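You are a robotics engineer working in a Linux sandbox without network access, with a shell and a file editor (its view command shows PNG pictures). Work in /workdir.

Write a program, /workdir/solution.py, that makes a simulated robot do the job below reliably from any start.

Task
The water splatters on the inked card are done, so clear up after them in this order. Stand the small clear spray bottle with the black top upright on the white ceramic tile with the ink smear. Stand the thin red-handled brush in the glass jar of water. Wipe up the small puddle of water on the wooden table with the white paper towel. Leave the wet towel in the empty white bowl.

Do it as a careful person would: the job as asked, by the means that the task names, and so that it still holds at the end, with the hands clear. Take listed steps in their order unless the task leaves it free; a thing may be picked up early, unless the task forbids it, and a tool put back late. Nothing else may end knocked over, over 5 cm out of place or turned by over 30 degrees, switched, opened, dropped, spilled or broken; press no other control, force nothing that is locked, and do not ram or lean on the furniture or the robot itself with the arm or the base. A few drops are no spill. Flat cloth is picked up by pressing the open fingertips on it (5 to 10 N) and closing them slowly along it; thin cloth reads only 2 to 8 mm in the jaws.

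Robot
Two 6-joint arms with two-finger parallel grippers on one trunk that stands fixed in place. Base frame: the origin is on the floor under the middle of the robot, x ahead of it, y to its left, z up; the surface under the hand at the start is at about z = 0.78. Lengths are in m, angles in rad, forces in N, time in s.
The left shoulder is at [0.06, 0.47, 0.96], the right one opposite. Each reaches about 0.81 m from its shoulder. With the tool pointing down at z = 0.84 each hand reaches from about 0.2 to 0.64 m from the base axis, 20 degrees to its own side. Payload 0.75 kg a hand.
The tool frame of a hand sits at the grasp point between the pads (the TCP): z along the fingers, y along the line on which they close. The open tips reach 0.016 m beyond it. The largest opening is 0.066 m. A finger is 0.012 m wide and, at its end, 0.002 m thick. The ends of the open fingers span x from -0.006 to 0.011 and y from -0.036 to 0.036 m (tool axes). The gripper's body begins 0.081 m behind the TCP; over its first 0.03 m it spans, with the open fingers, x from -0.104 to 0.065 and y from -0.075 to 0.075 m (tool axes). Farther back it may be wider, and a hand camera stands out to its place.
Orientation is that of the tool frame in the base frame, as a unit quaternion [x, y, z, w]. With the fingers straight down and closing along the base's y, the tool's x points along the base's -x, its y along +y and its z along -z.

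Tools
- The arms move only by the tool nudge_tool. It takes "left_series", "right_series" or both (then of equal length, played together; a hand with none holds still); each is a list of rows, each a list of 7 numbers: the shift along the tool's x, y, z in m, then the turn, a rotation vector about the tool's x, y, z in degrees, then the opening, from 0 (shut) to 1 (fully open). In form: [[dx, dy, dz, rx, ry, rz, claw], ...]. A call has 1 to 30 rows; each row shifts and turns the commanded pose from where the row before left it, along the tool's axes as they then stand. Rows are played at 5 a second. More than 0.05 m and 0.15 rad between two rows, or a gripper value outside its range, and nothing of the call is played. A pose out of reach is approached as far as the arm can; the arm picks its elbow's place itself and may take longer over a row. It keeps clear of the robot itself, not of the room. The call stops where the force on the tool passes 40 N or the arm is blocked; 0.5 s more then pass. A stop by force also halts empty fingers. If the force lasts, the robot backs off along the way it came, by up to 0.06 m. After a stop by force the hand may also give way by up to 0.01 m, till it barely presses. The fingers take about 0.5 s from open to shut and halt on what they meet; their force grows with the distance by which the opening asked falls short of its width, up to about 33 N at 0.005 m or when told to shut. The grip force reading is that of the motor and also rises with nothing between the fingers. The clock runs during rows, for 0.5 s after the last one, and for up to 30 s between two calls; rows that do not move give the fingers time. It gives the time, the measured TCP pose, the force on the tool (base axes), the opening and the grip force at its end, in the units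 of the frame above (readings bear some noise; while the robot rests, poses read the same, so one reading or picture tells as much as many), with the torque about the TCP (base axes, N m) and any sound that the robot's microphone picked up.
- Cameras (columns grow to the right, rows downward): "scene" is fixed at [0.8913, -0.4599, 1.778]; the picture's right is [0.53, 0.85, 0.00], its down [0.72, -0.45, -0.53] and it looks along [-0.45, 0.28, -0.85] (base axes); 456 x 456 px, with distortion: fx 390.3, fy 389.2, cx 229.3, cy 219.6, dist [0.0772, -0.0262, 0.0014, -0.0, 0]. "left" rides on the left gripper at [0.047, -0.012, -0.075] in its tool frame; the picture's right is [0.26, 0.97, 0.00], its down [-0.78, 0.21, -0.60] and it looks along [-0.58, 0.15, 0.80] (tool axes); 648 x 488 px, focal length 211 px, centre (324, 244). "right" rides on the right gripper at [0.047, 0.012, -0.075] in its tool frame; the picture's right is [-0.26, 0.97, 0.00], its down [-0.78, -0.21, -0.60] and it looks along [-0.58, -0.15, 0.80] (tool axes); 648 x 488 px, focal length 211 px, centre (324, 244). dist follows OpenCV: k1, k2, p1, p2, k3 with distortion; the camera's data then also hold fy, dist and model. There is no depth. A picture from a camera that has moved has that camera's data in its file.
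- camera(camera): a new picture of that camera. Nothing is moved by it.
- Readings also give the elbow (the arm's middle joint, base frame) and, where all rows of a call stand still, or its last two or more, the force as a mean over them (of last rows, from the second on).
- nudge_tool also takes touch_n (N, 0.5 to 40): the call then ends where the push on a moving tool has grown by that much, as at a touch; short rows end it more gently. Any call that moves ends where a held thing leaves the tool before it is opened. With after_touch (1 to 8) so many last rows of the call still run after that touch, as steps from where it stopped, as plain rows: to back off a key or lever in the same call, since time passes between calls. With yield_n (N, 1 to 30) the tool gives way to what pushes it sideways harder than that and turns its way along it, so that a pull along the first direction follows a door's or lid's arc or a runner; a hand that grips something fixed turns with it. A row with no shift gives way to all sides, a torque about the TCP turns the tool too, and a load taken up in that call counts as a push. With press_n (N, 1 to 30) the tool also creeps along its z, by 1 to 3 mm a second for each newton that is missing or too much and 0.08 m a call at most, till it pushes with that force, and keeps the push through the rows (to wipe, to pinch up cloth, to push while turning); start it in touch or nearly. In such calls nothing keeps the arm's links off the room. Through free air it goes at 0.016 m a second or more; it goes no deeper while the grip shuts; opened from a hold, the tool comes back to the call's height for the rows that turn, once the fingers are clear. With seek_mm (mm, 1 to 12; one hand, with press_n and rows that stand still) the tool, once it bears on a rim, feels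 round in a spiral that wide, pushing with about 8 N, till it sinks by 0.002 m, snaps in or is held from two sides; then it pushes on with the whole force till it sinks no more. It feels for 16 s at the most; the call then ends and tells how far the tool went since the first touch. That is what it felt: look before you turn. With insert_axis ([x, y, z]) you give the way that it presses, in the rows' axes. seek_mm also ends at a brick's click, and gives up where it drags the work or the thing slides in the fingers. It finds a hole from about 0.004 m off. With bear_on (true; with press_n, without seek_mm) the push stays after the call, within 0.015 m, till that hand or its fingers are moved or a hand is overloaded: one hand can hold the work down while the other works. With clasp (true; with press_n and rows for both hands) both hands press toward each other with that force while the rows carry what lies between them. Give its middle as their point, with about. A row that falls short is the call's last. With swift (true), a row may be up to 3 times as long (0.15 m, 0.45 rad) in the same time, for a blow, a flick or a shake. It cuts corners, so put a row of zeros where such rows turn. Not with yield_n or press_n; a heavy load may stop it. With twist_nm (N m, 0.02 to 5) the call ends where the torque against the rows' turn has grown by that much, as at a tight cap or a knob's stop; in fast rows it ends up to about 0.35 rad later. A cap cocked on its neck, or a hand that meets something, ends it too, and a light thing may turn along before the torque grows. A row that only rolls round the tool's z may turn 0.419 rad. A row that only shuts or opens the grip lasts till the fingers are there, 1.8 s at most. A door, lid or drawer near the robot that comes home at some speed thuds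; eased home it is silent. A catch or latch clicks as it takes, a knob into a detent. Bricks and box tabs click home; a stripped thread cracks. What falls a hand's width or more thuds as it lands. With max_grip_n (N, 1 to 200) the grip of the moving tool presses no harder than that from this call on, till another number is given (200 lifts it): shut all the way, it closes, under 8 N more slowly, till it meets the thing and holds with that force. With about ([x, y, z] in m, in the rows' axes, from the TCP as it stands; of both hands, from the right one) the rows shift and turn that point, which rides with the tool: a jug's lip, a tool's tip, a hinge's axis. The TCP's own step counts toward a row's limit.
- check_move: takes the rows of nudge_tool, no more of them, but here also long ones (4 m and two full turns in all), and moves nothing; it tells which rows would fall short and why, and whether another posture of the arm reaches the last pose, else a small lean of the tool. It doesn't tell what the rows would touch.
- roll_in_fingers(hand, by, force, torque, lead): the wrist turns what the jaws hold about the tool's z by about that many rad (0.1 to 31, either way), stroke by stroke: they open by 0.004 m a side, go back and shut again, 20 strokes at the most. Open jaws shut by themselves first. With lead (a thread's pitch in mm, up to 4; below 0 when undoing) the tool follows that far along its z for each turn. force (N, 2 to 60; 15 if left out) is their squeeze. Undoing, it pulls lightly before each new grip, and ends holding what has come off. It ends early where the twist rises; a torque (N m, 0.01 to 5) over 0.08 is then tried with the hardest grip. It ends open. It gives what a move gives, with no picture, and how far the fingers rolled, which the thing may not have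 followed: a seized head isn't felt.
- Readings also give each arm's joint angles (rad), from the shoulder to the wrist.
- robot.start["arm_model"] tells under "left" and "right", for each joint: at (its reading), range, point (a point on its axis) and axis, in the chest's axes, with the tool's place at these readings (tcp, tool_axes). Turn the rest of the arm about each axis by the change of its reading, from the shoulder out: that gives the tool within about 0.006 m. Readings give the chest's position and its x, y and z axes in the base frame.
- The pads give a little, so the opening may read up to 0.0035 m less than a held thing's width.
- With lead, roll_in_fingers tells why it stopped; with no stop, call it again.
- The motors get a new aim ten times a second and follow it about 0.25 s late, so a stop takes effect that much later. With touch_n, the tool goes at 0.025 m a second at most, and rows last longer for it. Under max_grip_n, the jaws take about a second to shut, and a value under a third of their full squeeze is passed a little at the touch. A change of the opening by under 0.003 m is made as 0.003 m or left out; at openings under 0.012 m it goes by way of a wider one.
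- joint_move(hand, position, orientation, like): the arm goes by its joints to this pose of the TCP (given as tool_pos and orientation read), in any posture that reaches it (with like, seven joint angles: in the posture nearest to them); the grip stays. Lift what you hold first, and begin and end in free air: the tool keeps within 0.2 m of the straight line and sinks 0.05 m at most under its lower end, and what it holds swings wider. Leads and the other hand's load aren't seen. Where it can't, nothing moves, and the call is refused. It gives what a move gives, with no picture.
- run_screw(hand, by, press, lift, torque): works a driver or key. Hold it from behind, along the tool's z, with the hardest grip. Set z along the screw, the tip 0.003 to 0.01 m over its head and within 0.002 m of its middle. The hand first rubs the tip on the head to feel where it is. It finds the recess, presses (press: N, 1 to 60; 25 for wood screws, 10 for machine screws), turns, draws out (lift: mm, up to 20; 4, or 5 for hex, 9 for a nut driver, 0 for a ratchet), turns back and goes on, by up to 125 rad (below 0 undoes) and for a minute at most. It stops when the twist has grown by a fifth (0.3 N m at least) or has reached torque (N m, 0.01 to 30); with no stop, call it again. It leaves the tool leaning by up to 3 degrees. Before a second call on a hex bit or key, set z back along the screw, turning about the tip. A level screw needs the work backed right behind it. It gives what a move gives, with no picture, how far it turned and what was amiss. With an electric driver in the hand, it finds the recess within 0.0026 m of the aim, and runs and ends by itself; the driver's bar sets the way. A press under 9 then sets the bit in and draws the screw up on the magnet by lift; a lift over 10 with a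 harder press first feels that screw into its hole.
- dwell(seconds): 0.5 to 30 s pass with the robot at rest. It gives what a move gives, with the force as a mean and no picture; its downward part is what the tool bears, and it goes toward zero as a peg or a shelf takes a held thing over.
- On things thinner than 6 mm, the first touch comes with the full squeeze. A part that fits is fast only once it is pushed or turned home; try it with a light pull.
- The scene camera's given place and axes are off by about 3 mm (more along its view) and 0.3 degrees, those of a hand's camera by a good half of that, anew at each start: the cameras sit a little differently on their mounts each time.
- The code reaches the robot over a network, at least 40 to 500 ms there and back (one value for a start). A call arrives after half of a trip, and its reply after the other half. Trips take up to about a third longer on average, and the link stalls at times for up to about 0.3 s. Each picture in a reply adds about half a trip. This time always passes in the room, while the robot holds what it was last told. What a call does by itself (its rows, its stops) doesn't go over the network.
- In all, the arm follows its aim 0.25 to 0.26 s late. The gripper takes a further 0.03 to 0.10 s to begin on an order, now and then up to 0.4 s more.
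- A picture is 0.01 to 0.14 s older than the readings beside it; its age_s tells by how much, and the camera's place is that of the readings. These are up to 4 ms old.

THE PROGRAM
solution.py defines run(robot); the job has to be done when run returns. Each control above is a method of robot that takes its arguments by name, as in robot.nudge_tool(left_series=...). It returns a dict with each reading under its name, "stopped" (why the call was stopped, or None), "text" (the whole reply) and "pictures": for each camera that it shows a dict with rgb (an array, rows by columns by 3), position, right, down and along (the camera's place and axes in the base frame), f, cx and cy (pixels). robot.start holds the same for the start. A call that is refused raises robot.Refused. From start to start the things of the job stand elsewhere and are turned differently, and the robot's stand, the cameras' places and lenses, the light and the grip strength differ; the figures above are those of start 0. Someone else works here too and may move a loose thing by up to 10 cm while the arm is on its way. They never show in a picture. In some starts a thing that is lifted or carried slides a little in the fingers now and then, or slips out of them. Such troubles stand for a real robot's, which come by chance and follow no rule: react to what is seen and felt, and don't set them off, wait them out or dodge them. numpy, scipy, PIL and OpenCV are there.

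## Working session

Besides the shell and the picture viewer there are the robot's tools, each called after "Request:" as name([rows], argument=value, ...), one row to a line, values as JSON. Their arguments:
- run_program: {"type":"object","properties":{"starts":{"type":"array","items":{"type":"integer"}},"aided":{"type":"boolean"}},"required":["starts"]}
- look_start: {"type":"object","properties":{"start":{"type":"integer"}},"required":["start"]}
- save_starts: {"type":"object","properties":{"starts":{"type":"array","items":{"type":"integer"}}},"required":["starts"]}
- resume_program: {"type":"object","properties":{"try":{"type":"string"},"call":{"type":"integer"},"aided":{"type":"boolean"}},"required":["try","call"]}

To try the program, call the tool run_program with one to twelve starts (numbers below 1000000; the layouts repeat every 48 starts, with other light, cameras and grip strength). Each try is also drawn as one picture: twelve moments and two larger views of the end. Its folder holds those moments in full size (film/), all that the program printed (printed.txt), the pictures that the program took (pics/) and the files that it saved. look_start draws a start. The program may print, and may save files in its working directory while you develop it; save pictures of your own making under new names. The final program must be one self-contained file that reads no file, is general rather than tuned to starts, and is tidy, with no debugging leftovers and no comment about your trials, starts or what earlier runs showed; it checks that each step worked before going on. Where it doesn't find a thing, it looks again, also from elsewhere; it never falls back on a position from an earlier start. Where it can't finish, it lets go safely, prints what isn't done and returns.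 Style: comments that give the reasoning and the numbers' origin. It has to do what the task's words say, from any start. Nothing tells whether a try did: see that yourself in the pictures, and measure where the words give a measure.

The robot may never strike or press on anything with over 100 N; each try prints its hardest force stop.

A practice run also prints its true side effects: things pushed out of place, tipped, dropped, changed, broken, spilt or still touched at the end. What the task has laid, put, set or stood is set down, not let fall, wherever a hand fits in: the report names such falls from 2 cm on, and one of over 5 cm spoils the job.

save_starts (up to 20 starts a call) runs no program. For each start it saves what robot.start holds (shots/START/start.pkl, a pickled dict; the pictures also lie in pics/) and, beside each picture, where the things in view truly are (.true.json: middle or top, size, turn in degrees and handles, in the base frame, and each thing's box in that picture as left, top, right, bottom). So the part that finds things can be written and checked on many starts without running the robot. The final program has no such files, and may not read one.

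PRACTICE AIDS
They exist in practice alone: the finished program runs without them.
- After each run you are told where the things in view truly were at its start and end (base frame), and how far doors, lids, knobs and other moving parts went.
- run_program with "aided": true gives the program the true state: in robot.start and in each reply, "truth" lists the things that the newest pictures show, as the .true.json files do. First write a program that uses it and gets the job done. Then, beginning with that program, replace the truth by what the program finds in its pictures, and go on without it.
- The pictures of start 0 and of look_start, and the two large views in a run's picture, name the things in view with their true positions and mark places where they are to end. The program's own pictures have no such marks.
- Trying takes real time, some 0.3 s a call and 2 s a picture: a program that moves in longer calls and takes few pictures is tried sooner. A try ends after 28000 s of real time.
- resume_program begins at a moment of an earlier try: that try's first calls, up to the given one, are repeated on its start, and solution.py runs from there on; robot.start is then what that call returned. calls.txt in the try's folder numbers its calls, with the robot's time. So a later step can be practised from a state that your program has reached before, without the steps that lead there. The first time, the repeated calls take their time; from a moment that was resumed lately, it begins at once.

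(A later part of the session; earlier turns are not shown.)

```bash
cd /workdir/dev; cat p1_base.py; cat p4_job.py
```

```text
"""Clear up after splattering a card: bottle onto the tile, brush into the jar, puddle wiped, towel into the bowl.

Three ideas carry the program:
- The fixed scene camera defines the working frame. The arms' readings are some degrees off, so each hand camera is
  matched against the scene picture by way of the table top, and a model of that arm's faults is fitted to the matches.
- There is no depth, but the things' sizes are known. A thing is found by laying its outline into the pictures at many
  trial poses and keeping the pose that fits best.
- Each step begins by looking whether its result is there, and acts only if it is not. Repeating a step therefore both
  checks it and makes good a thing that was moved, missed or dropped.

Units are m, rad, N and s. The robot's sizes are from its description, those of the things are measured off pictures.
"""
import contextlib
import copy
import itertools
from collections import namedtuple

import cv2
import numpy as np
from scipy import ndimage
from scipy.spatial.transform import Rotation

DEG = np.pi / 180
UP = np.array([0.0, 0.0, 1.0])
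TABLE = 0.78
FULL_OPENING = 0.066
WRIST = 0.2  # from the wrist's joints to the TCP

BOTTLE_RADIUS = 0.0165
JAR_RADIUS, JAR_HEIGHT, JAR_FLOOR, WATER_HEIGHT = 0.034, 0.086, 0.007, 0.043
BOWL_RADIUS, BOWL_HEIGHT = 0.077, 0.046
TILE_HALF, TILE_HEIGHT = 0.055, 0.007

# The table top as a map, with cells of about one pixel of the scene camera. Its rows run along the wood's grain.
CELL = 0.0025
GRID = np.dstack(np.meshgrid(np.arange(0.14, 0.9, CELL), np.arange(-0.75, 0.85, CELL), [TABLE], indexing="ij"))
# From the robot's stand out to a little beyond the arms' reach.
WORK_AREA = (GRID[..., 0] > 0.18) & (GRID[..., 0] < 0.85) & (GRID[..., 0] + np.abs(GRID[..., 1]) < 1.15)


class Trouble(Exception):
    """A step did not go as planned."""


# ---------------------------------------------------------------------------------------------------------------------
# Geometry and image helpers

def turn(vector):
    return Rotation.from_rotvec(vector).as_matrix()


def turn_of(matrix):
    return Rotation.from_matrix(matrix).as_rotvec()


def attitude(heading, lean):
    """Tool axes (as columns) with the jaws level and the fingers leaning from straight down toward heading."""
    return turn(UP * heading) @ turn([0, -lean, 0]) @ np.diag([-1.0, 1, -1])


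def at(xy, z):
    return np.array([xy[0], xy[1], z])


def toward(heading):
    return np.stack([np.cos(heading), np.sin(heading), np.zeros_like(heading)], -1)


def heading_of(vector):
    return np.arctan2(vector[1], vector[0])


def apart(a, b):
    """Distance as seen from above."""
    return np.linalg.norm(np.asarray(a)[..., :2] - np.asarray(b)[..., :2], axis=-1)


def unit(vectors):
    return vectors / np.maximum(np.linalg.norm(vectors, axis=-1, keepdims=True), 1e-9)


def box(xs, ys, zs):
    return list(itertools.product(xs, ys, zs))


def ramp(values, zero, one):
    """A soft threshold that goes from 0 to 1 between the two given values."""
    return np.clip((values - zero) / (one - zero), 0, 1)


def blur(image, sigma):
    return cv2.GaussianBlur(np.asarray(image, np.float32), (0, 0), sigma)


def disc(size):
    return cv2.getStructuringElement(cv2.MORPH_ELLIPSE, (size, size))


def grow(mask, size):
    return cv2.dilate(mask.astype(np.uint8), disc(size)) > 0


def shrink(mask, size):
    return cv2.erode(mask.astype(np.uint8), disc(size)) > 0


# ---------------------------------------------------------------------------------------------------------------------
# Pictures

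def log_colour(rgb):
    """Brightness, red over blue and red over green as logarithms, so that exposure and colour cast are mere offsets."""
    r, g, b = np.moveaxis(np.log(rgb.astype(np.float32) + 12), -1, 0)  # the 12 keeps grain in the dark from counting
    return np.dstack([(r + g + b) / 3, r - b, r - g])


class View:
    """A picture with the place and the lens of its camera.

    open: 1 where no known body blocks the sight.
    free: 1 where, besides, nothing large and dark lies (the robot is black).
    shades: maps of how each pixel differs from the bare wood, which makes them independent of light and camera.
    """

    def __init__(self, picture, wood=None):
        self.rgb = picture["rgb"]
        self.place = np.array(picture["position"], float)
        self.axes = Rotation.from_matrix(np.transpose([picture[k] for k in ("right", "down", "along")])).as_matrix()
        self.focal = np.array([picture["f"], picture.get("fy", picture["f"])])
        self.centre = np.array([picture["cx"], picture["cy"]], float)
        self.dist = np.array(picture.get("dist", np.zeros(5)), float)
        value = blur(self.rgb.max(2), 1)
        self.dark = value < 0.4 * np.percentile(value, 85)
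        self.open = np.ones(value.shape, np.float32)
        self.free = (~grow(shrink(self.dark, 7), 13)).astype(np.float32)

        colour = log_colour(blur(self.rgb, 0.7))
        if wood is None:
            strip = GRID[32:136:4, 120:500:4]  # x 0.22 to 0.48, y -0.45 to 0.5: mostly bare table
            wood = np.median(self.sample(colour, strip)[self.sample(self.free, strip) > 0.99], 0)
        self.wood = wood
        light, warm, pink = np.moveaxis(colour - wood, -1, 0)
        # Neutral grey lies at warm -0.33 and pink -0.12 from this wood. So pale is 0 for wood and 1 for grey or white,
        # and off_grey is the distance from the line between them, toward red and purple.
        pale = -(warm + pink) / 0.45
        off_grey = pink - 0.36 * warm
        # The exposure follows what is in view, so brightness is referred to the wood of this very picture.
        like_wood = (np.abs(pale) < 0.2) & ~self.dark
        light = light - (np.percentile(light[like_wood], 60) if like_wood.any() else 0)
        slope = np.sqrt(np.hypot(*np.gradient(light)) ** 2 + 0.15 * np.hypot(*np.gradient(pale)) ** 2)
        # Each ramp spans the gap between the colour that is meant and its nearest neighbour on this table.
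        self.shades = {
            "light": light,
            "pale": pale,
            "edge": blur(slope / (blur(slope, 3) + 0.015), 0.8) / 2,  # levelled, so that faint edges count too
            "wet": pale - 1.3 * light,  # water makes the wood greyer and darker; glare makes it greyer and brighter
            "white": ramp(pale, 0.55, 0.8) * ramp(pale, 1.55, 1.35) * ramp(light, -0.15, 0.05),
            "grey": ramp(pale, 0.55, 0.8) * ramp(light, -0.9, -0.7),  # white things, also wet or in shadow
            "blue": ramp(pale, 1.35, 1.7) * ramp(light, -0.6, -0.4),
            "black": ramp(light, -0.45, -1.0) * ramp(np.abs(off_grey), 0.25, 0.12),
            "dim": ramp(light, -0.15, -0.6) * ramp(off_grey, 0.25, 0.12),
            "red": ramp(off_grey, 0.04, 0.25) * ramp(warm, -0.2, 0.0),
            "purple": ramp(off_grey, 0.15, 0.25) * ramp(warm, -0.3, -0.45),
        }

    def project(self, points):
        """Pixels of points, by OpenCV's lens model; points behind the camera land far outside the picture."""
        local = (points - self.place) @ self.axes
        depth = np.maximum(local[..., 2], 1e-3)
        x, y = local[..., 0] / depth, local[..., 1] / depth
        k1, k2, p1, p2, k3 = self.dist
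        r2 = np.minimum(x * x + y * y, 1.2)  # far beyond the corners the polynomial would fold back into the picture
        gain = 1 + r2 * (k1 + r2 * (k2 + r2 * k3))
        pixels = np.stack([x * gain + 2 * p1 * x * y + p2 * (r2 + 2 * x * x),
                           y * gain + p1 * (r2 + 2 * y * y) + 2 * p2 * x * y], -1) * self.focal + self.centre
        return np.where(local[..., 2:] > 1e-3, np.clip(pixels, -1e4, 1e4), -1e4).astype(np.float32)

    def rays(self, pixels):
        """Lines of sight of a hand camera, which has no distortion."""
        flat = (pixels - self.centre) / self.focal
        return np.concatenate([flat, np.ones_like(flat[..., :1])], -1) @ self.axes.T

    def sample(self, image, points):
        """What an image of this view shows at points; 0 outside the picture."""
        return cv2.remap(np.asarray(image, np.float32), self.project(points), None, cv2.INTER_LINEAR)

    def without(self, bodies):
        """This view with convex bodies, given by their corners, masked out."""
        view = copy.copy(self)
        view.open = self.open.copy()
        for corners in bodies:
            ahead = corners[(corners - self.place) @ self.axes[:, 2] > 0.002]
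            if len(ahead):
                cv2.fillConvexPoly(view.open, cv2.convexHull(self.project(ahead).astype(np.int32)), 0)
        view.free = self.free * view.open
        return view

    def moved(self, change):
        """This view with its camera shifted by change[:3] and turned by change[3:]."""
        view = copy.copy(self)
        view.place, view.axes = self.place + change[:3], turn(change[3:]) @ self.axes
        return view


def align(view, scene, doubt):
    """Find where a hand camera really is, by making its picture of the table top agree with the scene camera's.

    doubt is the covariance of the camera's supposed pose. Returns the change of pose, its covariance and the
    correlation of the two pictures in the end.
    """
    scale = 3  # brings the hand's picture down to about the scene camera's sharpness on the table
    height, width = np.array(view.rgb.shape[:2]) // scale

    def reduced(image):
        whole = np.asarray(image, np.float32)[:height * scale, :width * scale]
        return cv2.resize(whole, (width, height), interpolation=cv2.INTER_AREA)

    def detail(image, mask, sigma):
        """A band-pass, as shading and glare differ between the cameras; the fainter colour channels are boosted."""
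        fine, coarse = (blur(image * mask[..., None], s) / (blur(mask, s)[..., None] + 1e-4)
                        for s in (sigma, 4 * sigma))
        return (fine - coarse) * [1, 1.5, 2]

    seen, known = log_colour(reduced(view.rgb)), log_colour(scene.rgb)
    free = reduced(view.free) > 0.99
    scene_free = ~grow(shrink(scene.dark, 3), 7)
    pixels = np.dstack(np.meshgrid(np.arange(width), np.arange(height))) * scale + (scale - 1) / 2
    change, prior = np.zeros(6), np.linalg.inv(doubt)
    # Gauss-Newton from coarse to fine. A reduced pixel is 0.8 degrees, so a blur of 5 catches an error of 6 degrees.
    levels = [5] * 6 + [3] * 6 if np.trace(doubt[3:, 3:]) > (2 * DEG) ** 2 else [2.5] * 3
    for sigma in levels + [1.5] * 5 + [1] * 7:
        trial = view.moved(change)
        rays = trial.rays(pixels)
        points = trial.place + rays * ((TABLE - trial.place[2]) / np.minimum(rays[..., 2:], -1e-3))
        on_table = (unit(rays)[..., 2] < -0.15) & (points[..., 0] > 0.2) & (points[..., 0] < 0.98)
        mask = free & on_table & (scene.sample(scene_free, points) > 0.99)
        inner = shrink(mask, 3)
        if inner.sum() < 1500:  # 4 % of the picture: too little to go by
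            return change, doubt, 0.0
        a, b = detail(seen, mask, sigma), detail(scene.sample(known, points), mask, sigma)
        down, right = (g[inner][..., None] for g in np.gradient((a + b) / 2, axis=(0, 1)))
        offsets = points[inner] - trial.place
        local = offsets @ trial.axes
        du, dv = (view.focal[i] / scale * (trial.axes[:, i] - trial.axes[:, 2] * local[:, [i]] / local[:, 2:])
                  / local[:, 2:] for i in (0, 1))
        slope = right * du[:, None] + down * dv[:, None]
        jacobian = np.concatenate([slope, np.cross(offsets[:, None], slope)], 2)
        # Tall things never agree, so each region counts by how well it fits. The blur makes 4 pi sigma^2 pixels one.
        misfit = blur(((a - b) ** 2).sum(2) * mask, 2 * sigma)[inner] / blur(mask, 2 * sigma)[inner]
        weighted = (jacobian / ((misfit + 0.02 ** 2) * 12 * sigma ** 2)[:, None, None]).reshape(-1, 6)
        information = weighted.T @ jacobian.reshape(-1, 6) + prior
        # Noise in the gradients makes the steps fall short, hence the factor.
        change = change + 1.3 * np.linalg.solve(information, weighted.T @ (a - b)[inner].ravel() - prior @ change)
    a, b = np.tanh(a[inner] / 0.15).ravel(), np.tanh(b[inner] / 0.15).ravel()  # a few hard edges must not decide
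    return change, np.linalg.inv(information), a @ b / np.sqrt((a @ a) * (b @ b))


# ---------------------------------------------------------------------------------------------------------------------
# The job

Post = namedtuple("Post", "centre radius top")  # an upright cylinder to keep clear of
Load = namedtuple("Load", "arm name rod origin")  # what is held, its pose in tool axes, and the pose of the grasp
Option = namedtuple("Option", "cost arm poses detail", defaults=[None])  # one way of doing something

MODELS = {"bottle": BOTTLE, "brush": BRUSH}
# About half of a perfect fit counts as found; of the towel, 10 cm2 have to show.
LEAST_SCORES = {"bottle": 0.5, "brush": 0.5, "jar": 0.48, "bowl": 0.55, "tile": 0.5, "puddle": 0.35, "towel": 0.001}
# A grasp asks for more of the brush, since one that was shifted along itself still half fits.
GRASP_SCORES = {"bottle": 0.5, "brush": 0.7}
# From these scores on a thing is in full view, so that its middle can be trusted to a few millimetres.
CLEAR_SCORES = {"jar": 0.55, "bowl": 0.65, "tile": 0.78}
# What the jaws read with the thing between them: its width less the pads' give. Empty jaws read 0.
HELD_WIDTHS = {"bottle": (0.024, 0.036), "brush": (0.001, 0.012), "towel": (0.0005, 0.04)}
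# The fingertips pass 5 cm over the tallest thing, the brush in the jar, and the hanging towel clears the table.
TRAVEL_HEIGHT = 1.02


def outline(post):
    ring = toward(np.arange(12) * np.pi / 6) * post.radius
    return np.vstack([at(post.centre, z) + ring for z in (TABLE, post.top)])


def zigzag(patch, heading):
    """Turning points of strokes over a patch of cells, square to heading. Lanes of 2 cm overlap under the wad."""
    across, along = toward(heading), toward(heading + np.pi / 2)
    offsets, points = patch @ across, []
    lanes = np.linspace(offsets.max() - 0.01, offsets.min() + 0.01, int(np.ptp(offsets) / 0.02) + 1)
    for index, lane in enumerate(lanes):
        strip = patch[np.abs(offsets - lane) < 0.01] @ along
        if len(strip):
            ends = (strip.max(), strip.min()) if index % 2 else (strip.min(), strip.max())
            points += [at(lane * across + end * along, TABLE) for end in ends]
    return points


def cheapest(options, what):
    """The option that costs least, with the arm's mean strain over its poses added.

    Costs are squares of a drawback over the size at which it begins to matter. A total of 60, almost eight times
    that size, is no longer safe.
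    """
    best, least = None, 60.0
    for option in sorted(options, key=lambda option: option.cost):
        cost = option.cost
        for pose in option.poses:
            if cost < least:
                cost += option.arm.strain(*pose) / len(option.poses)
        if cost < least:
            best, least = option, cost
< truncated lines 309-675 >
...ttle(self, bottle):
        """Take it from the side, with the fingers aslant, so that the hand keeps off both the button and the table."""
        options = []
        for arm, lean in itertools.product(self.arms, np.arange(30, 76, 7.5) * DEG):
            upright = attitude(0, lean).T @ UP
            held = Rod(-0.072 * upright + [0.002, 0, 0.002], upright, 1)  # under the collar, over the centre of mass
            try:
                poses = self.tile_stance(arm, held).poses  # the same lean has to serve at the tile
            except Trouble:
                continue
            later = arm.strain(*poses[0]) + self.crowding(poses, FULL_OPENING, "bottle")
            for swing in np.arange(-120, 121, 12) * DEG:
                axes = attitude(arm.bearing(bottle.foot) + swing, lean)
                poses = [(bottle.foot - axes @ held.foot - back * axes[:, 2], axes) for back in (0, 0.05, 0.1)]
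                cost = (later + 0.5 * swing ** 2 + ((lean - 45 * DEG) / (15 * DEG)) ** 2
                        + self.crowding(poses, FULL_OPENING, "bottle"))
                options.append(Option(cost, arm, poses[::2], held))
        _, arm, [_, (start, axes)], held = cheapest(options, "grasp the bottle")
        self.travel(arm, start, axes)
        tcp, axes = self.close_in(arm, "bottle", bottle, held, axes, [-back * axes[:, 2] for back in (0.1, 0.04, 0)],
                                  np.diag([0.02, 0.02, 0.003]), np.zeros(3))
        if np.linalg.norm(tcp - arm.pose()[0]) > 0.003:
            arm.settle(tcp, axes, 0.004)
        arm.jaws(0.0, 4, max_grip_n=25)  # ample for 60 ml of water, and it spares the thin wall
        self.lift(arm, "bottle", held, 0.04)

    def pick_lying_bottle(self, bottle):
        """Take up a fallen bottle. If that grip cannot stand it on the tile, lay it down turned for a better one."""
        leans = np.array([32, 25, 38, 5, -10, -25]) * DEG
        arm, held, tcp, axes = self.reach_for_lying("bottle", bottle, "tile", [0.068], leans, FULL_OPENING, 0.007)
        arm.move(tcp, axes, 0.005)
        arm.jaws(0.0, 4, max_grip_n=25)
        self.lift(arm, "bottle", held, 0.12)  # room for its foot to swing down
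        placer = self.nearest_arm("tile")
        if arm is placer and held.axis[2] < -0.2:
            return
        spot, options = at(self.bottle_home, tcp[2]), []
        for swing in np.array([90, -90, 110, -110, 130, -130, 150, -150]) * DEG:  # its top toward the placer
            poses = [(spot, turn(UP * (placer.bearing(spot) + swing - heading_of(axes @ held.axis))) @ axes)]
            options.append(Option(self.crowding(poses, FULL_OPENING, "bottle") + 3 * np.cos(swing), arm, poses))
        self.load = self.load._replace(origin=cheapest(options, "turn the bottle round").poses[0])
        self.put_back()

    def carry_bottle(self, arm, tcp, axes):
        """Carry it low and upright, round what is in the way rather than over it."""
        self.park(self.other(arm))
        here, here_axes = arm.pose()
        swing = turn_of(axes @ here_axes.T)
        body = self.load.rod.foot + np.outer([0, 0.04, 0.08], self.load.rod.axis)
        options = []
        for aside, rise in [(0, 0), (0.05, 0), (-0.05, 0), (0.1, 0), (-0.1, 0), (0, 0.05), (0, 0.1)]:
            first, last = here + aside * unit(np.cross(UP, tcp - here)) + rise * UP, tcp + rise * UP
            poses = [((here + first) / 2, here_axes)]
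            poses += [(first + part * (last - first), turn(swing * part) @ here_axes) for part in np.linspace(0, 1, 11)]
            gap = self.clearance(np.vstack([p + body @ a.T for p, a in poses]), "bottle") - BOTTLE_RADIUS
            cost = (20 * abs(aside) + 50 * rise + self.crowding(poses, 2 * BOTTLE_RADIUS, "bottle")
                    + (max(0.025 - gap, 0) / 0.005) ** 2)
            options.append(Option(cost, arm, [(first, here_axes), (last, axes), (tcp, axes)]))
        for point, point_axes in cheapest(options, "carry the bottle").poses:
            if np.linalg.norm(point - arm.pose()[0]) > 0.01:
                arm.move(point, point_axes, 0.018)

    def bottle_step(self):
        if not self.load:
            bottle = self.seek("bottle", goal="tile")
            if bottle.axis[2] < 0.5:
                self.pick_lying_bottle(bottle)
                return False
            if apart(bottle.foot, self.last_seen["tile"]) < TILE_HALF - BOTTLE_RADIUS - CELL:  # all its foot is on it
                return True
            self.pick_standing_bottle(bottle)
        _, arm, [_, over, _], (heading, _) = self.tile_stance(self.load.arm, self.load.rod)
        self.carry_bottle(arm, *over)
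        self.post_watcher(self.last_seen["tile"])
        for rise in (0.018, 0.004):  # the last millimetres are left to touch
            views = self.all_eyes()
            self.check_goal("tile", views)
            self.check_seat(views[:1], HELD_BOTTLE, 5 * DEG)
            tcp, axes = self.stance(self.load.rod, self.on_tile(arm), heading, 0)
            arm.move(tcp + UP * rise, axes, 0.004)
        arm.touch_down(2)
        self.let_go()
        return False

    # The brush

    def pick_brush(self, brush):
        """Take it so far up the handle that the fingers stay over the jar's rim, with the fingertips on the table."""
        grips, leans = [0.112, 0.124, 0.136], np.array([25, 18, 10, 3, -5, 32]) * DEG
        arm, held, tcp, axes = self.reach_for_lying("brush", brush, "jar", grips, leans, 0.025, 0)
        arm.jaws(0.21, 2)  # 3 mm beside the 8 mm handle, so that the tips have little way to scrape
        arm.touch_down(3)
        arm.jaws(0.0, 1, press=3, max_grip_n=200)
        # The jaws centre it along y; in x and z it lies off by as much as the hand missed its pose.
        held = held._replace(foot=held.foot + (tcp - arm.pose()[0]) @ axes * [1, 0, 1])
        self.lift(arm, "brush", held, 0.06)

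    def brush_step(self):
        if not self.load:
            brush = self.seek("brush", goal="jar")
            if brush.axis[2] > 0.5:
                return True
            self.pick_brush(brush)
        level = TABLE + JAR_FLOOR + 0.003
        # It goes in tilted away from the hand, so that it comes to lean on the rim and not on the fingers.
        _, arm, [_, over, _], (heading, tilt) = self.best_stance(
            self.load.arm, self.load.rod, at(self.last_seen["jar"], level), np.array([15, 8, 22, 0]) * DEG,
            0.115, 0.025, "jar")
        self.travel(arm, *over)
        self.post_watcher(self.last_seen["jar"])
        for rise in (0.095, 0.04, 0.0):  # the tip just over the mouth, halfway in, and at the floor
            views = self.all_eyes()
            self.check_goal("jar", views[1:])
            self.check_seat(views, BRUSH, 2 * DEG)
            tcp, axes = self.stance(self.load.rod, at(self.last_seen["jar"], level), heading, tilt)
            arm.move(tcp + rise * axes @ self.load.rod.axis, axes, 0.008)
        self.let_go()
        return False

    # The towel

    def pinch_options(self, towel, wiper):
        """Pinches near the towel's middle, closing along its length, so that it hangs as short as it can."""
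        depth = ndimage.distance_transform_edt(towel.mask) * CELL
        inner = GRID[depth > min(0.02, 0.6 * depth.max())]
        spread, directions = np.linalg.eigh(np.cov(GRID[towel.mask][:, :2].T))
        for arm, nearer in itertools.product(self.arms, (0, 0.015, 0.03, 0.06)):
            point = inner[np.argmin(apart(inner, towel.centre - nearer * toward(arm.bearing(towel.centre))))]
            # Either hand may bring it to the puddle, but from there on it belongs in the wiper.
            place_cost = (25 if self.soaked else 2) * (arm is not wiper) + (apart(point, towel.centre) / 0.015) ** 2
            for swing, lean in itertools.product(np.arange(-90, 91, 15) * DEG, np.array([0, 12, 22, 32, 42]) * DEG):
                axes = attitude(arm.bearing(point) + swing, lean)
                tcp = point - axes @ TIP_FRONT + UP * 0.002
                askew = (1 - (axes[:2, 1] @ directions[:, 1]) ** 2) * (1 - spread[0] / spread[1])
                cost = (place_cost + (lean / (22 * DEG)) ** 2 + 0.3 * swing ** 2 + 4 * askew
                        + self.crowding([(tcp, axes), (tcp + 0.06 * UP, axes)], FULL_OPENING))
                yield Option(cost, arm, [(tcp, axes)], point)

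    def pinch_towel(self, wiper):
        towel = self.seek("towel")
        _, arm, [(tcp, axes)], point = cheapest(self.pinch_options(towel, wiper), "pinch the towel")
        self.travel(arm, tcp + 0.07 * UP, axes)
        arm.move(tcp + 0.012 * UP, axes, 0.008)
        paper = chart([arm.look()], "grey", 0.004)[shrink(towel.mask, 7) & (apart(GRID, point) < 0.08)]
        if np.sum(paper < 0.5) > 0.3 * np.isfinite(paper).sum():  # more is missing than folds and shadows explain
            raise Trouble("the towel is no longer where it was")
        arm.touch_down(6)  # cloth takes 5 to 10 N and slow jaws
        self.crumpled = True
        arm.jaws(0.0, 10, press=6, max_grip_n=200)
        self.lift(arm, "towel", None, 0.18)  # straight up till its corners hang free, so that it sweeps nothing along

    def take_towel(self):
        """Get the towel into the hand that reaches the bowl, by way of the puddle.

        Laid on the puddle it begins to soak it up, and both hands reach it there. The second pinch, across the first,
        gathers it into a wad that wipes well and fits the bowl.
        """
        wiper = self.nearest_arm("bowl")
        for _ in range(3):
            if not self.load:
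                self.pinch_towel(wiper)
            if self.holds(wiper) and self.soaked:
                return
            self.lower_towel([self.last_seen["puddle"]])
            self.let_go()
            self.soaked = True
        raise Trouble("the towel is out of the wiping hand's reach")

    def lower_towel(self, way):
        """Bring the fingertips to 1 cm over the first point, in an attitude that serves for all points of the way."""
        arm, options = self.load.arm, []
        pinched_lean = np.arccos(-self.load.origin[1][2, 2])  # at this lean the paper lies under the tips
        for lean, swing in itertools.product(np.array([0, 12, 24, 34]) * DEG, np.array([0, 30, -30, 60, -60]) * DEG):
            axes = attitude(arm.bearing(way[0]) + swing, lean)
            poses = [(point - axes @ TIP_FRONT + UP * 0.002, axes) for point in way]
            by_reach = sorted(poses, key=lambda pose: arm.span(*pose))
            cost = ((lean - pinched_lean) / (20 * DEG)) ** 2 + swing ** 2 + self.crowding(poses, 0.005)
            options.append(Option(cost, arm, [poses[0], by_reach[0], by_reach[-1]]))
        tcp, axes = cheapest(options, "wipe").poses[0]
        self.travel(arm, self.above(arm, tcp, axes), axes)
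        arm.move(tcp + UP * 0.01, axes, 0.012)

    def look_for_water(self):
        """Update the map of the water. What is hidden stays as it was; wiping may have spread it by a wad's width."""
        centre = self.last_seen["puddle"]
        wet, judged = find_water(self.past_tall_things(self.overlook(centre))[0], self.wood)
        self.water = np.where(judged, wet, self.water) & (apart(GRID, centre) < (0.13 if self.wiped else 0.07))

    def wipe_step(self):
        self.look_for_water()
        if self.wiped and self.water.sum() * CELL ** 2 < 1e-4:  # 1 cm2 is a drop, or a speck in the grain
            return True
        self.take_towel()
        arm, centre = self.load.arm, self.last_seen["puddle"]
        # Wipe 15 mm beyond the water, but keep 25 mm from flat things and the wad's radius from tall ones.
        room = ~grow(~self.wood, 21)
        for post in self.posts.values():
            room &= apart(GRID, post.centre) > post.radius + 0.055
        patch = GRID[(grow(self.water, 13) & room) | (apart(GRID, centre) < 0.015)]
        way = [centre]
        for heading in (arm.bearing(centre), arm.bearing(centre) + np.pi / 2):  # crosswise, as the wad trails
            strokes = zigzag(patch, heading)
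            way += min(strokes, strokes[::-1], key=lambda points: apart(points[0], way[-1]))
        way.append(centre)
        self.lower_towel(way)
        arm.touch_down(3)
        tcp, axes = arm.pose()
        rows = []
        for begin, end in zip(way, way[1:]):
            count = int(apart(begin, end) / 0.008) + 1  # 4 cm a second gives the paper time to drink
            rows += [np.r_[axes.T @ (end - begin) / count, 0, 0, 0, 0]] * count
        self.wiped = True
        arm.play(rows, press_n=3, insert_axis=(-axes[2]).tolist())
        arm.move(self.above(arm, tcp, axes), axes, 0.015)
        self.check_grip()
        return False

    def bowl_step(self):
        if not self.load:
            towel = self.seek("towel", goal="bowl")
            if apart(towel.centre, self.last_seen["bowl"]) < 0.055:  # over the bowl's floor
                return True
            self.take_towel()
        arm, bowl = self.load.arm, self.last_seen["bowl"]
        axes = attitude(arm.bearing(bowl), 0)
        self.travel(arm, at(bowl, TABLE + 0.19), axes)  # its corners hang just over the rim
        self.post_watcher(bowl)
        for height in (0.1, 0.036):  # at last the tips are 15 mm over the floor, and the wad lies on it
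            self.check_goal("bowl", self.all_eyes())
            # The wad hangs from the tips' front edge.
            arm.move(at(self.last_seen["bowl"], TABLE + height) - 0.008 * axes[:, 0], axes, 0.012)
        self.let_go()
        return False

    # Seeing it through

    def finish(self):
        """Set down what is still held and take both hands clear."""
        if self.load:
            self.put_back()
        for arm in self.arms:
            self.park(arm)
        return True

    def persist(self, step):
        """Repeat a step until it sees its result. Doing and checking take two turns; the rest is for mishaps."""
        for _ in range(9):
            try:
                if step():
                    return True
            except (Trouble, self.robot.Refused) as trouble:
                print("Trouble:", trouble)
                with contextlib.suppress(Trouble, self.robot.Refused):
                    self.recover()
        return False


def run(robot):
    job = Job(robot)
    steps = [(job.survey, "find the things"),
             (job.bottle_step, "stand the bottle on the tile"),
             (job.brush_step, "stand the brush in the jar"),
             (job.wipe_step, "wipe up the puddle"),
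             (job.bowl_step, "leave the towel in the bowl"),
             (job.bottle_step, "see that the bottle still stands on the tile"),
             (job.brush_step, "see that the brush still stands in the jar")]
    while steps and job.persist(steps[0][0]):  # the order is part of the job, so no step is skipped
        steps.pop(0)
    if not job.persist(job.finish):
        steps.append((job.finish, "take the hands clear"))
    for _, words in steps:
        print("Not done:", words)
```

```bash
cd /workdir/dev; sed -n 52,430p p4_job.py
```

```text
            best, least = option, cost
    if best is None:
        raise Trouble("no safe way to " + what)
    return best


class Job:
    def __init__(self, robot):
        self.robot = robot
        self.arms = [Arm(robot, "left"), Arm(robot, "right")]
        self.first_scene = View(robot.start["pictures"]["scene"])
        self.first_views = {arm: arm.look(robot.start) for arm in self.arms}
        self.last_seen = {}  # each thing's place on the table
        self.posts = {}  # the tall things of the job
        self.clutter = []  # other obstacles
        self.bottle_home = None  # where the bottle stood: a free spot once it has been taken
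        self.wood = self.look_alikes = self.water = None  # maps: bare table, white things that are no towel, wet cells
        self.load = None
        self.crumpled = self.soaked = self.wiped = False

    def other(self, arm):
        return self.arms[arm is self.arms[0]]

    def nearest_arm(self, name):
        return min(self.arms, key=lambda arm: apart(arm.shoulder, self.last_seen[name]))

    def holds(self, arm):
        return self.load is not None and self.load.arm is arm

    # Getting about

    def clearance(self, points, ignore=None):
        """The least gap between points and an obstacle. Heights and the stand are surer than places: 8 mm credit."""
        gaps = [np.maximum(points[:, 0] - 0.18, points[:, 2] - 0.835) + 0.008]  # front and top of the robot's stand
        bases = [Post(arm.shoulder, 0.08, 1.0) for arm in self.arms]
        for post in [post for name, post in self.posts.items() if name != ignore] + self.clutter + bases:
            gaps.append(np.maximum(apart(points, post.centre) - post.radius, points[:, 2] - post.top + 0.008))
        return np.min(gaps)

    def crowding(self, poses, opening, ignore=None):
        """A cost for a hand that has less than 28 mm of room, in steps of the 5 mm by which the arm may stray."""
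        points = np.vstack([tcp + hand_points(opening) @ axes.T for tcp, axes in poses])
        gap = min(self.clearance(points, ignore), points[:, 2].min() - TABLE + 0.012)
        return (max(0.028 - gap, 0) / 0.005) ** 2

    def above(self, arm, tcp, axes, height=TRAVEL_HEIGHT):
        """The point at that height over tcp, drawn in as far as it takes to keep the elbow well bent."""
        point = at(tcp, height)
        while arm.span(point, axes) > 0.56:
            point = point - 0.005 * toward(arm.bearing(wrist(point, axes)))
        return point

    def travel(self, arm, tcp, axes, claw=1.0, alone=True):
        """Go to a pose over the top of everything; if alone, the other arm makes way first."""
        if alone:
            self.park(self.other(arm))
        claw = None if self.holds(arm) else claw
        here, here_axes = arm.pose()
        if here[2] < TRAVEL_HEIGHT - 0.03:
            arm.move(self.above(arm, here, here_axes))
        if tcp[2] < TRAVEL_HEIGHT - 0.03:
            arm.move(self.above(arm, tcp, axes), axes, 0.035, claw)
        arm.move(tcp, axes, 0.03, claw)

    def park(self, arm):
        """Take an arm out of the other's way: back over the stand or, with a load, to its own side of the table."""
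        side = np.sign(arm.shoulder[1])
        x, y, heading = (0.33, 0.48, 0) if self.holds(arm) else (0.17, 0.27, -0.7)
        rest = np.array([x, y * side, TRAVEL_HEIGHT + 0.02])
        if np.linalg.norm(arm.pose()[0] - rest) > 0.04:
            self.travel(arm, rest, attitude(heading * side, 0), alone=False)

    # Looking

    def scene(self):
        view = View(self.robot.camera(camera="scene")["pictures"]["scene"], self.first_scene.wood)
        return view.without([body for arm in self.arms for body in arm.bodies()])

    def all_eyes(self):
        """Views of the loaded hand, the free hand and the scene camera."""
        arms = self.load.arm, self.other(self.load.arm)
        return [arm.look().without(self.other(arm).bodies()) for arm in arms] + [self.scene()]

    def vantage(self, arm, point, distances, keep_from=()):
        """A pose whose fingers, and so its camera, aim at point; from the first of the distances if that is easy."""
        options = []
        for distance, swing in itertools.product(distances, np.arange(-100, 101, 25) * DEG):
            heading = arm.bearing(point) + swing
            tcp = at(point, TRAVEL_HEIGHT) - distance * toward(heading)
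            axes = attitude(heading, np.arctan2(distance, TRAVEL_HEIGHT - TABLE - 0.02) + 2 * DEG)
            cost = swing ** 2 + 10 * abs(distance - distances[0]) + self.crowding([(tcp, axes)], FULL_OPENING)
            for body in keep_from:  # two hands stand out by 0.11 m each
                cost += (max(0.25 - min(apart(body, tcp), apart(body, wrist(tcp, axes))), 0) / 0.015) ** 2
            options.append(Option(cost, arm, [(tcp, axes)]))
        return cheapest(options, "look there").poses[0]

    def overlook(self, point):
        """Views of a point from a free hand over it and from the scene camera. They also refine that arm's model."""
        arm = min(self.arms, key=lambda arm: (self.holds(arm), apart(arm.shoulder, point)))
        self.travel(arm, *self.vantage(arm, point, [0.06, 0.02, -0.03, 0.11, 0.17, 0.24, 0.32]))
        view, scene = arm.look().without(self.other(arm).bodies()), self.scene()
        arm.calibrate([view], scene)
        return [view, scene]

    def post_watcher(self, point):
        """Let the free hand watch a point from the side, as the load hides it from the hand that holds it."""
        tcp, axes = self.load.arm.pose()
        arm = self.other(self.load.arm)
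        self.travel(arm, *self.vantage(arm, point, [0.25, 0.3, 0.35, 0.4, 0.45], [tcp, wrist(tcp, axes)]), alone=False)

    def past_tall_things(self, views):
        """The views with the tall things masked out, which would else be taken for something flat behind them."""
        bodies = [outline(Post(post.centre, post.radius + 0.006, post.top + 0.004)) for post in self.posts.values()]
        return [view.without(bodies) for view in views]

    def survey(self):
        """Learn the arms' faults and where everything is."""
        views = [self.first_scene]
        for arm in self.arms:
            side = np.sign(arm.shoulder[1])
            own = [self.first_views[arm]]
            # These poses cover the arm's half of the table and differ in every joint, which tells the faults apart.
            for x, y, z, heading, lean in [(0.36, 0.42, 1.02, -70, 0), (0.5, 0.25, 1.0, -110, 20),
                                           (0.47, 0.1, 1.0, -20, 25), (0.33, 0.05, 1.0, 20, 20)]:
                self.travel(arm, np.array([x, y * side, z]), attitude(heading * side * DEG, lean * DEG))
                own.append(arm.look())
            arm.calibrate(own, self.first_scene)
            views += own
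        if not self.note("bottle", find_standing_bottle(views, WORK_AREA, BOTTLE + [NOT_A_PLUG])):
            self.seek("bottle")
        self.bottle_home = self.last_seen["bottle"]
        # The purple heat tool, 55 mm high, is the one other thing near the job that is tall enough to be in the way.
        purple = chart(views, "purple", 0.03) > 0.3
        self.clutter = [Post(point, 0.02, TABLE + 0.055) for point in GRID[::8, ::8][purple[::8, ::8]]]
        for name in ("jar", "bowl", "tile", "brush", "puddle", "towel"):
            if not self.note(name, self.find(name, views, WORK_AREA)):
                self.seek(name)

        views = self.past_tall_things(views)
        from_puddle, from_towel = (apart(GRID, self.last_seen[name]) for name in ("puddle", "towel"))
        # The puddle reaches 35 mm from its middle, the towel's corners 125 mm, and the table begins at x = 0.21.
        covered = (np.fmax(chart(views, "pale"), chart(views, "wet")) > 0.3) & (from_puddle > 0.06)
        self.wood = ~grow(shrink(blur(covered, 1) > 0.5, 7), 11) & (GRID[..., 0] >= 0.225)
        self.look_alikes = grow(shrink(chart(views, "grey") > 0.5, 5), 13) & (from_towel > 0.14)
        self.water = from_puddle < 0.035
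        return True

    def find(self, name, views, allowed):
        """The best candidate for a thing within the allowed cells."""
        if name == "bottle":
            rods = [find_standing_bottle(views, allowed), find_lying_bottle(views, allowed)]
            if "tile" in self.last_seen:
                # Cameras disagree by some millimetres about tall things. On the plain tile the nearest one will do.
                rod = find_standing_bottle(views[:1], allowed & (apart(GRID, self.last_seen["tile"]) < 0.04))
                rods.append(rod._replace(score=rod.score - 0.2))
        elif name == "brush":
            rods = [find_lying_brush(views, allowed), find_brush_in_jar(views, self.last_seen["jar"])]
        elif name == "towel":
            return self.find_towel(views, allowed & (apart(GRID, self.last_seen["tile"]) > TILE_HALF + 0.015))
        else:
            return peak(allowed * place_map(self.past_tall_things(views) if name == "puddle" else views, name)[0])
        # To a single camera a standing rod looks like one lying behind it, so standing wins a near tie.
        return max(rods, key=lambda rod: rod.score + 0.12 * rod.axis[2])

    def find_towel(self, views, allowed):
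        flat_views = self.past_tall_things(views)
        if not self.crumpled:
            return largest_sheet((chart(flat_views, "white", 0.005) > 0.5) & allowed)
        # Crumpled it is smaller and greyer. It is in the bowl only if no part worth pinching (15 cm2) lies outside.
        outside = largest_sheet((chart(flat_views, "grey", 0.012) > 0.7) & allowed & ~self.look_alikes)
        return outside if outside.score > 0.0015 else find_creases(views[0], self.last_seen["bowl"])

    def note(self, name, found):
        """Remember where a thing is and the room that it takes; False if the candidate is not good enough."""
        if found.score < LEAST_SCORES[name]:
            return False
        if name == "bottle":
            centre = at(found.foot + 0.065 * found.axis, TABLE)  # it is 0.13 m tall
            upright = found.axis[2] > 0.5
            self.posts[name] = Post(centre, BOTTLE_RADIUS if upright else 0.065, TABLE + (0.14 if upright else 0.04))
        elif name == "brush":
            centre = at(found.foot + 0.086 * found.axis, TABLE)  # it is 0.172 m long
            if found.axis[2] > 0.5:
                self.posts[name] = Post(found.foot + 0.135 * found.axis, 0.03, TABLE + 0.165)  # the part over the rim
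        else:
            centre = found.centre
            if name == "jar":
                self.posts[name] = Post(centre, JAR_RADIUS, TABLE + JAR_HEIGHT)
            elif name == "bowl":
                self.posts[name] = Post(centre, BOWL_RADIUS, TABLE + BOWL_HEIGHT)
        self.last_seen[name] = centre
        return True

    def seek(self, name, goal=None):
        """Look for a thing where it was last, then ever farther off; keep an eye on its goal meanwhile."""
        near = self.last_seen.get(name, GRID[WORK_AREA].mean(0))
        elsewhere = np.array(box((0.32, 0.55), (-0.36, -0.18, 0, 0.18, 0.36), [TABLE]))
        for point in [near] + sorted(elsewhere, key=lambda point: apart(point, near)):
            views = self.overlook(point)
            if goal:
                self.revise(goal, views)
            # A thing may have been moved by 0.1 m, and reaches up to as far again from its middle.
            found = self.find(name, views, WORK_AREA & (apart(GRID, point) < 0.2))
            if self.note(name, found):
                return found
        raise Trouble("cannot find the " + name)

    def revise(self, name, views):
        """Follow a tile, jar or bowl that may have been moved by 0.1 m; False if it is gone and not found again."""
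        (scores, sight), distance = place_map(views, name), apart(GRID, self.last_seen[name])
        here, nearby = (peak(scores * (distance < reach)) for reach in (0.01, 0.13))
        # Hand and load hide parts of it and so lower its score; only a clearly better or an empty place means "gone".
        gone = sight[distance < 0.01].mean() > 0.6 and here.score < max(0.7 * nearby.score, 0.25)
        # The jar's like circles can stand in for each other, so without that its place is only refined.
        clear = nearby.score > CLEAR_SCORES[name] and (name != "jar" or here.score == nearby.score)
        return self.note(name, nearby) if gone or clear else True

    def check_goal(self, name, views):
        """Make sure that the load's goal is still where the way down was planned for."""
        before = self.last_seen[name]
        if not self.revise(name, views):
            self.put_back()
            self.seek(name)
            raise Trouble(f"the {name} had to be looked for")
        if apart(before, self.last_seen[name]) > 0.015:
            raise Trouble(f"the {name} has been moved")

    # Holding

    def lift(self, arm, name, rod, height):
        self.load = Load(arm, name, rod, arm.pose())
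        self.check_grip()
        tcp, axes = arm.pose()
        arm.move(self.above(arm, tcp, axes, tcp[2] + height), axes, 0.01)
        self.check_grip()

    def check_grip(self):
        arm, name = self.load.arm, self.load.name
        self.last_seen[name] = at(arm.pose()[0], TABLE)
        if not HELD_WIDTHS[name][0] < arm.opening < HELD_WIDTHS[name][1]:
            self.load = None
            raise Trouble(f"the {name} is not in the jaws")

    def check_seat(self, views, model, unsure_angle):
        """See whether the held rod has slid along itself or swivelled between the pads, and allow for it."""
        self.check_grip()
        held, (tcp, axes) = self.load.rod, self.load.arm.pose()
        # The shifts across the rod only take up the cameras' errors.
        shifts = np.array([held.axis * 0.022, [0, 0.004, 0], np.cross(held.axis, [0, 0.005, 0])])
        expected = Rod(tcp + axes @ held.foot, axes @ held.axis, 1)
        found = refind_rod(views, model, expected, shifts @ axes.T, axes[:, 1] * 24 * DEG, tcp)
        if found.score > 0.55:
            # The grasp is known better than these pictures tell, so only what exceeds their error is believed.
            angle = np.arcsin(np.cross(held.axis, found.axis @ axes)[1])
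            slide = (found.foot - tcp) @ found.axis - held.foot @ held.axis
            rotation = turn([0, angle - np.clip(angle, -unsure_angle, unsure_angle), 0])
            foot = held.foot + (slide - np.clip(slide, -0.006, 0.006)) * held.axis
            self.load = self.load._replace(rod=Rod(rotation @ foot, rotation @ held.axis, found.score))

    def let_go(self):
        """Open slowly, by 2 to 3 cm, and draw back along the fingers."""
        arm, name = self.load.arm, self.load.name
        self.check_grip()
        tcp, axes = arm.pose()
        self.load = None
        arm.jaws(min(arm.opening / FULL_OPENING + (0.33 if name == "brush" else 0.5), 1), 5)
        arm.move(tcp - 0.08 * axes[:, 2], axes, 0.01)

    def put_back(self):
        arm, (tcp, axes) = self.load.arm, self.load.origin
        self.travel(arm, tcp + UP * 0.03, axes)
        arm.move(tcp + UP * 0.005, axes, 0.005)
        arm.touch_down(2)
        self.let_go()

    def recover(self):
        """After trouble: find out what is still held, and take the hands out from among the things."""
        for arm in self.arms:
            arm.jaws(arm.claw, 2)  # jaws that lost their load get the time to shut
            if self.holds(arm):
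                with contextlib.suppress(Trouble):
                    self.check_grip()
            tcp, axes = arm.pose()
            if tcp[2] > TRAVEL_HEIGHT - 0.03:
                continue
            if self.holds(arm):
                arm.move(self.above(arm, tcp, axes, max(tcp[2], self.load.origin[0][2] + 0.04)), axes, 0.01)
            else:
                if arm.claw == 0 and arm.opening > 0.0005:  # an unfinished grasp
                    arm.jaws(min(arm.opening / FULL_OPENING + 0.2, 1), 2)
                arm.move(tcp - 0.05 * axes[:, 2], axes, 0.01)

    # Grasping and standing rods

    def stance(self, held, base, heading, tilt):
        """The hand's pose that stands the held rod at base, tilted toward heading about a point 4 cm up."""
        axes = attitude(heading, np.arctan2(-held.axis[0], -held.axis[2]) - tilt)
        foot = base - 0.04 * np.tan(tilt) * toward(heading)
        return foot - axes @ held.foot, axes

    def best_stance(self, arm, held, base, tilts, rise, opening, ignore):
        """The easiest stance, with its poses: down, raised by rise, and drawn back. The first tilt is liked best."""
        options = []
        for swing, tilt in itertools.product(np.arange(-120, 121, 12) * DEG, tilts):
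            heading = arm.bearing(base) + swing
            tcp, axes = self.stance(held, base, heading, tilt)
            poses = [(tcp, axes), (tcp + rise * axes @ held.axis, axes), (tcp - 0.06 * axes[:, 2], axes)]
            cost = 0.5 * swing ** 2 + ((tilt - tilts[0]) / (10 * DEG)) ** 2 + self.crowding(poses, opening, ignore)
            options.append(Option(cost, arm, poses, (heading, tilt)))
        return cheapest(options, "stand it there")

    def close_in(self, arm, name, rod, held, axes, standoffs, shifts, hinge):
        """Near a grasp by stages, finding the rod anew at each; returns the grasp's pose.

        The camera rides on the hand, so this also cancels what is left of the arm's faults.
        """
        retreat = arm.pose()
        offset = heading_of(axes[:, 1]) - heading_of(rod.axis)
        for index, standoff in enumerate(standoffs):
            if index:
                arm.settle(rod.foot - axes @ held.foot + standoff, axes, 0.008)
            pivot = rod.foot + 0.1 * rod.axis  # in the part that shows best
            found = refind_rod([arm.look()], MODELS[name], rod, shifts, hinge, pivot)
            # Once the fingers are near, following the rod far sideways would push it.
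            aside = (found.foot + 0.1 * found.axis - pivot) @ axes[:, 1]
            if found.score < GRASP_SCORES[name] or (index and abs(aside) > 0.012):
                arm.move(*retreat, step=0.012)
                raise Trouble(f"the {name} is no longer where it was")
            rod = found
            if hinge.any():
                axes = turn(UP * (offset + heading_of(rod.axis) - heading_of(axes[:, 1]))) @ axes
        return rod.foot - axes @ held.foot, axes

    def reach_for_lying(self, name, rod, goal, grips, leans, opening, height):
        """Bring open fingers astride a lying rod; returns the arm, the rod in tool axes and the grasp's pose.

        grips are distances from the foot and leans are toward the foot, the first of each being liked best: the more
        the fingers point to the foot, the more they point down when the rod stands. The tips end at height.
        """
        options = []
        sideways = np.array([0, 8, -8, 16, -16, 24, -24]) * DEG  # to dodge a neighbour
        for arm, grip, lean, tilt in itertools.product(self.arms, grips, leans, sideways):
            axes = turn(rod.axis * tilt) @ attitude(heading_of(rod.axis), -lean)
            tcp = at(rod.foot + (grip - TIP_BACK[0]) * rod.axis, TABLE + height) - axes @ TIP_BACK
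            tcp -= axes[:, 2] * np.tan(abs(tilt)) * (opening / 2 + 0.004)  # the lower finger lands first
            poses = [(tcp - back * axes[:, 2] + rise * UP, axes)
                     for back, rise in ((0, 0), (0.04, 0), (0.08, 0), (0.08, 0.05))]
            cost = (((grip - grips[0]) / 0.015) ** 2 + ((lean - leans[0]) / (10 * DEG)) ** 2 + (tilt / (8 * DEG)) ** 2
                    + 20 * (arm is not self.nearest_arm(goal)) + self.crowding(poses, opening, name))
            options.append(Option(cost, arm, poses[::2]))
        _, arm, [(tcp, axes), (start, _)], _ = cheapest(options, "grasp the " + name)
        held = Rod(axes.T @ (rod.foot - tcp), axes.T @ rod.axis, 1)
        self.travel(arm, start, axes, opening / FULL_OPENING)
        tcp, axes = self.close_in(arm, name, rod, held, axes, [start - tcp, UP * 0.03, UP * 0.006],
                                  np.eye(2, 3) * 0.02, UP * 6 * DEG)
        return arm, held, tcp, axes

    # The bottle

    def on_tile(self, arm):
        """The tile's middle, or up to 1 cm short of it at the end of the arm's reach."""
        centre = at(self.last_seen["tile"], TABLE + TILE_HEIGHT)
        return centre - toward(arm.bearing(centre)) * np.clip(apart(centre, arm.shoulder) - 0.74, 0, 0.01)

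    def tile_stance(self, arm, held):
        return self.best_stance(arm, held, self.on_tile(arm), [0], 0.03, FULL_OPENING, "bottle")

    def pick_standing_bottle(self, bottle):
        """Take it from the side, with the fingers aslant, so that the hand keeps off both the button and the table."""
        options = []
        for arm, lean in itertools.product(self.arms, np.arange(30, 76, 7.5) * DEG):
            upright = attitude(0, lean).T @ UP
            held = Rod(-0.072 * upright + [0.002, 0, 0.002], upright, 1)  # under the collar, over the centre of mass
            try:
                poses = self.tile_stance(arm, held).poses  # the same lean has to serve at the tile
            except Trouble:
                continue
            later = arm.strain(*poses[0]) + self.crowding(poses, FULL_OPENING, "bottle")
            for swing in np.arange(-120, 121, 12) * DEG:
```

View /workdir/runs/020_start130/film.png

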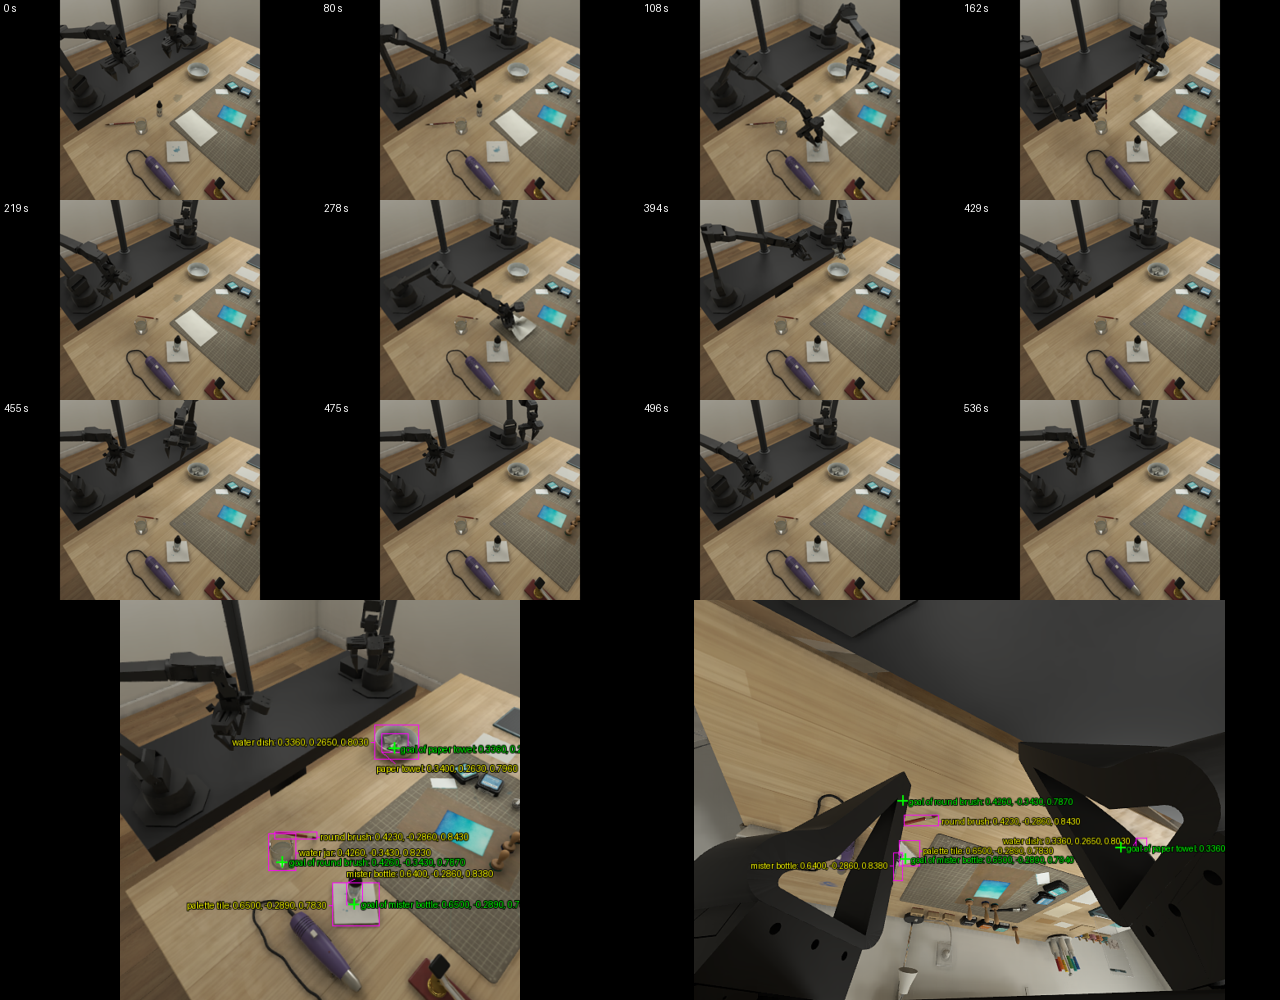

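```bash
cd /workdir/dev; sed -n 60,112p ../runs/020_start130/calls.txt | cut -c1-220; python - <<'E'
import cv2,common
ims=[cv2.imread(f'../runs/020_start130/pics/{n}.png')[...,::-1] for n in ['085_right','086_left','087_scene','089_right','090_left','091_scene','093_right','094_left','095_scene']]
import numpy as np
ims=[cv2.resize(i,(648,488)) if i.shape[0]==488 else cv2.resize(i[180:363,60:303],(648,488),interpolation=cv2.INTER_CUBIC) for i in ims]
cv2.imwrite('a.png',np.vstack([np.hstack(ims[i:i+3]) for i in (0,3,6)])[...,::-1])
E
```

```text
60 137.8 s camera
61 139.7 s nudge_tool
62 141.5 s nudge_tool
63 143.2 s nudge_tool
64 145.0 s nudge_tool
65 146.4 s nudge_tool
66 148.5 s nudge_tool
67 150.8 s nudge_tool
68 154.4 s nudge_tool
69 158.0 s nudge_tool
70 158.2 s camera
71 158.7 s camera
72 159.1 s camera
73 161.1 s nudge_tool
74 161.3 s camera
75 161.8 s camera
76 162.2 s camera
77 165.5 s nudge_tool
78 165.8 s camera
79 166.2 s camera
80 166.6 s camera
81 169.4 s nudge_tool
82 171.5 s nudge_tool
83 173.9 s nudge_tool
84 177.6 s nudge_tool
85 179.2 s nudge_tool
86 184.2 s nudge_tool
87 184.4 s camera
88 184.8 s camera
89 189.4 s nudge_tool
90 189.7 s camera
91 190.1 s camera
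92 195.4 s nudge_tool
93 195.6 s camera
94 196.1 s camera
95 201.0 s nudge_tool
96 203.0 s nudge_tool
97 203.2 s camera
98 204.5 s nudge_tool
99 205.9 s nudge_tool
100 207.2 s nudge_tool
101 209.2 s nudge_tool
102 211.2 s nudge_tool
103 214.0 s nudge_tool
104 214.2 s camera
105 214.7 s camera
106 218.4 s nudge_tool
107 218.7 s camera
108 219.1 s camera
109 223.2 s nudge_tool
110 223.5 s camera
111 223.9 s camera
112 231.6 s nudge_tool
```

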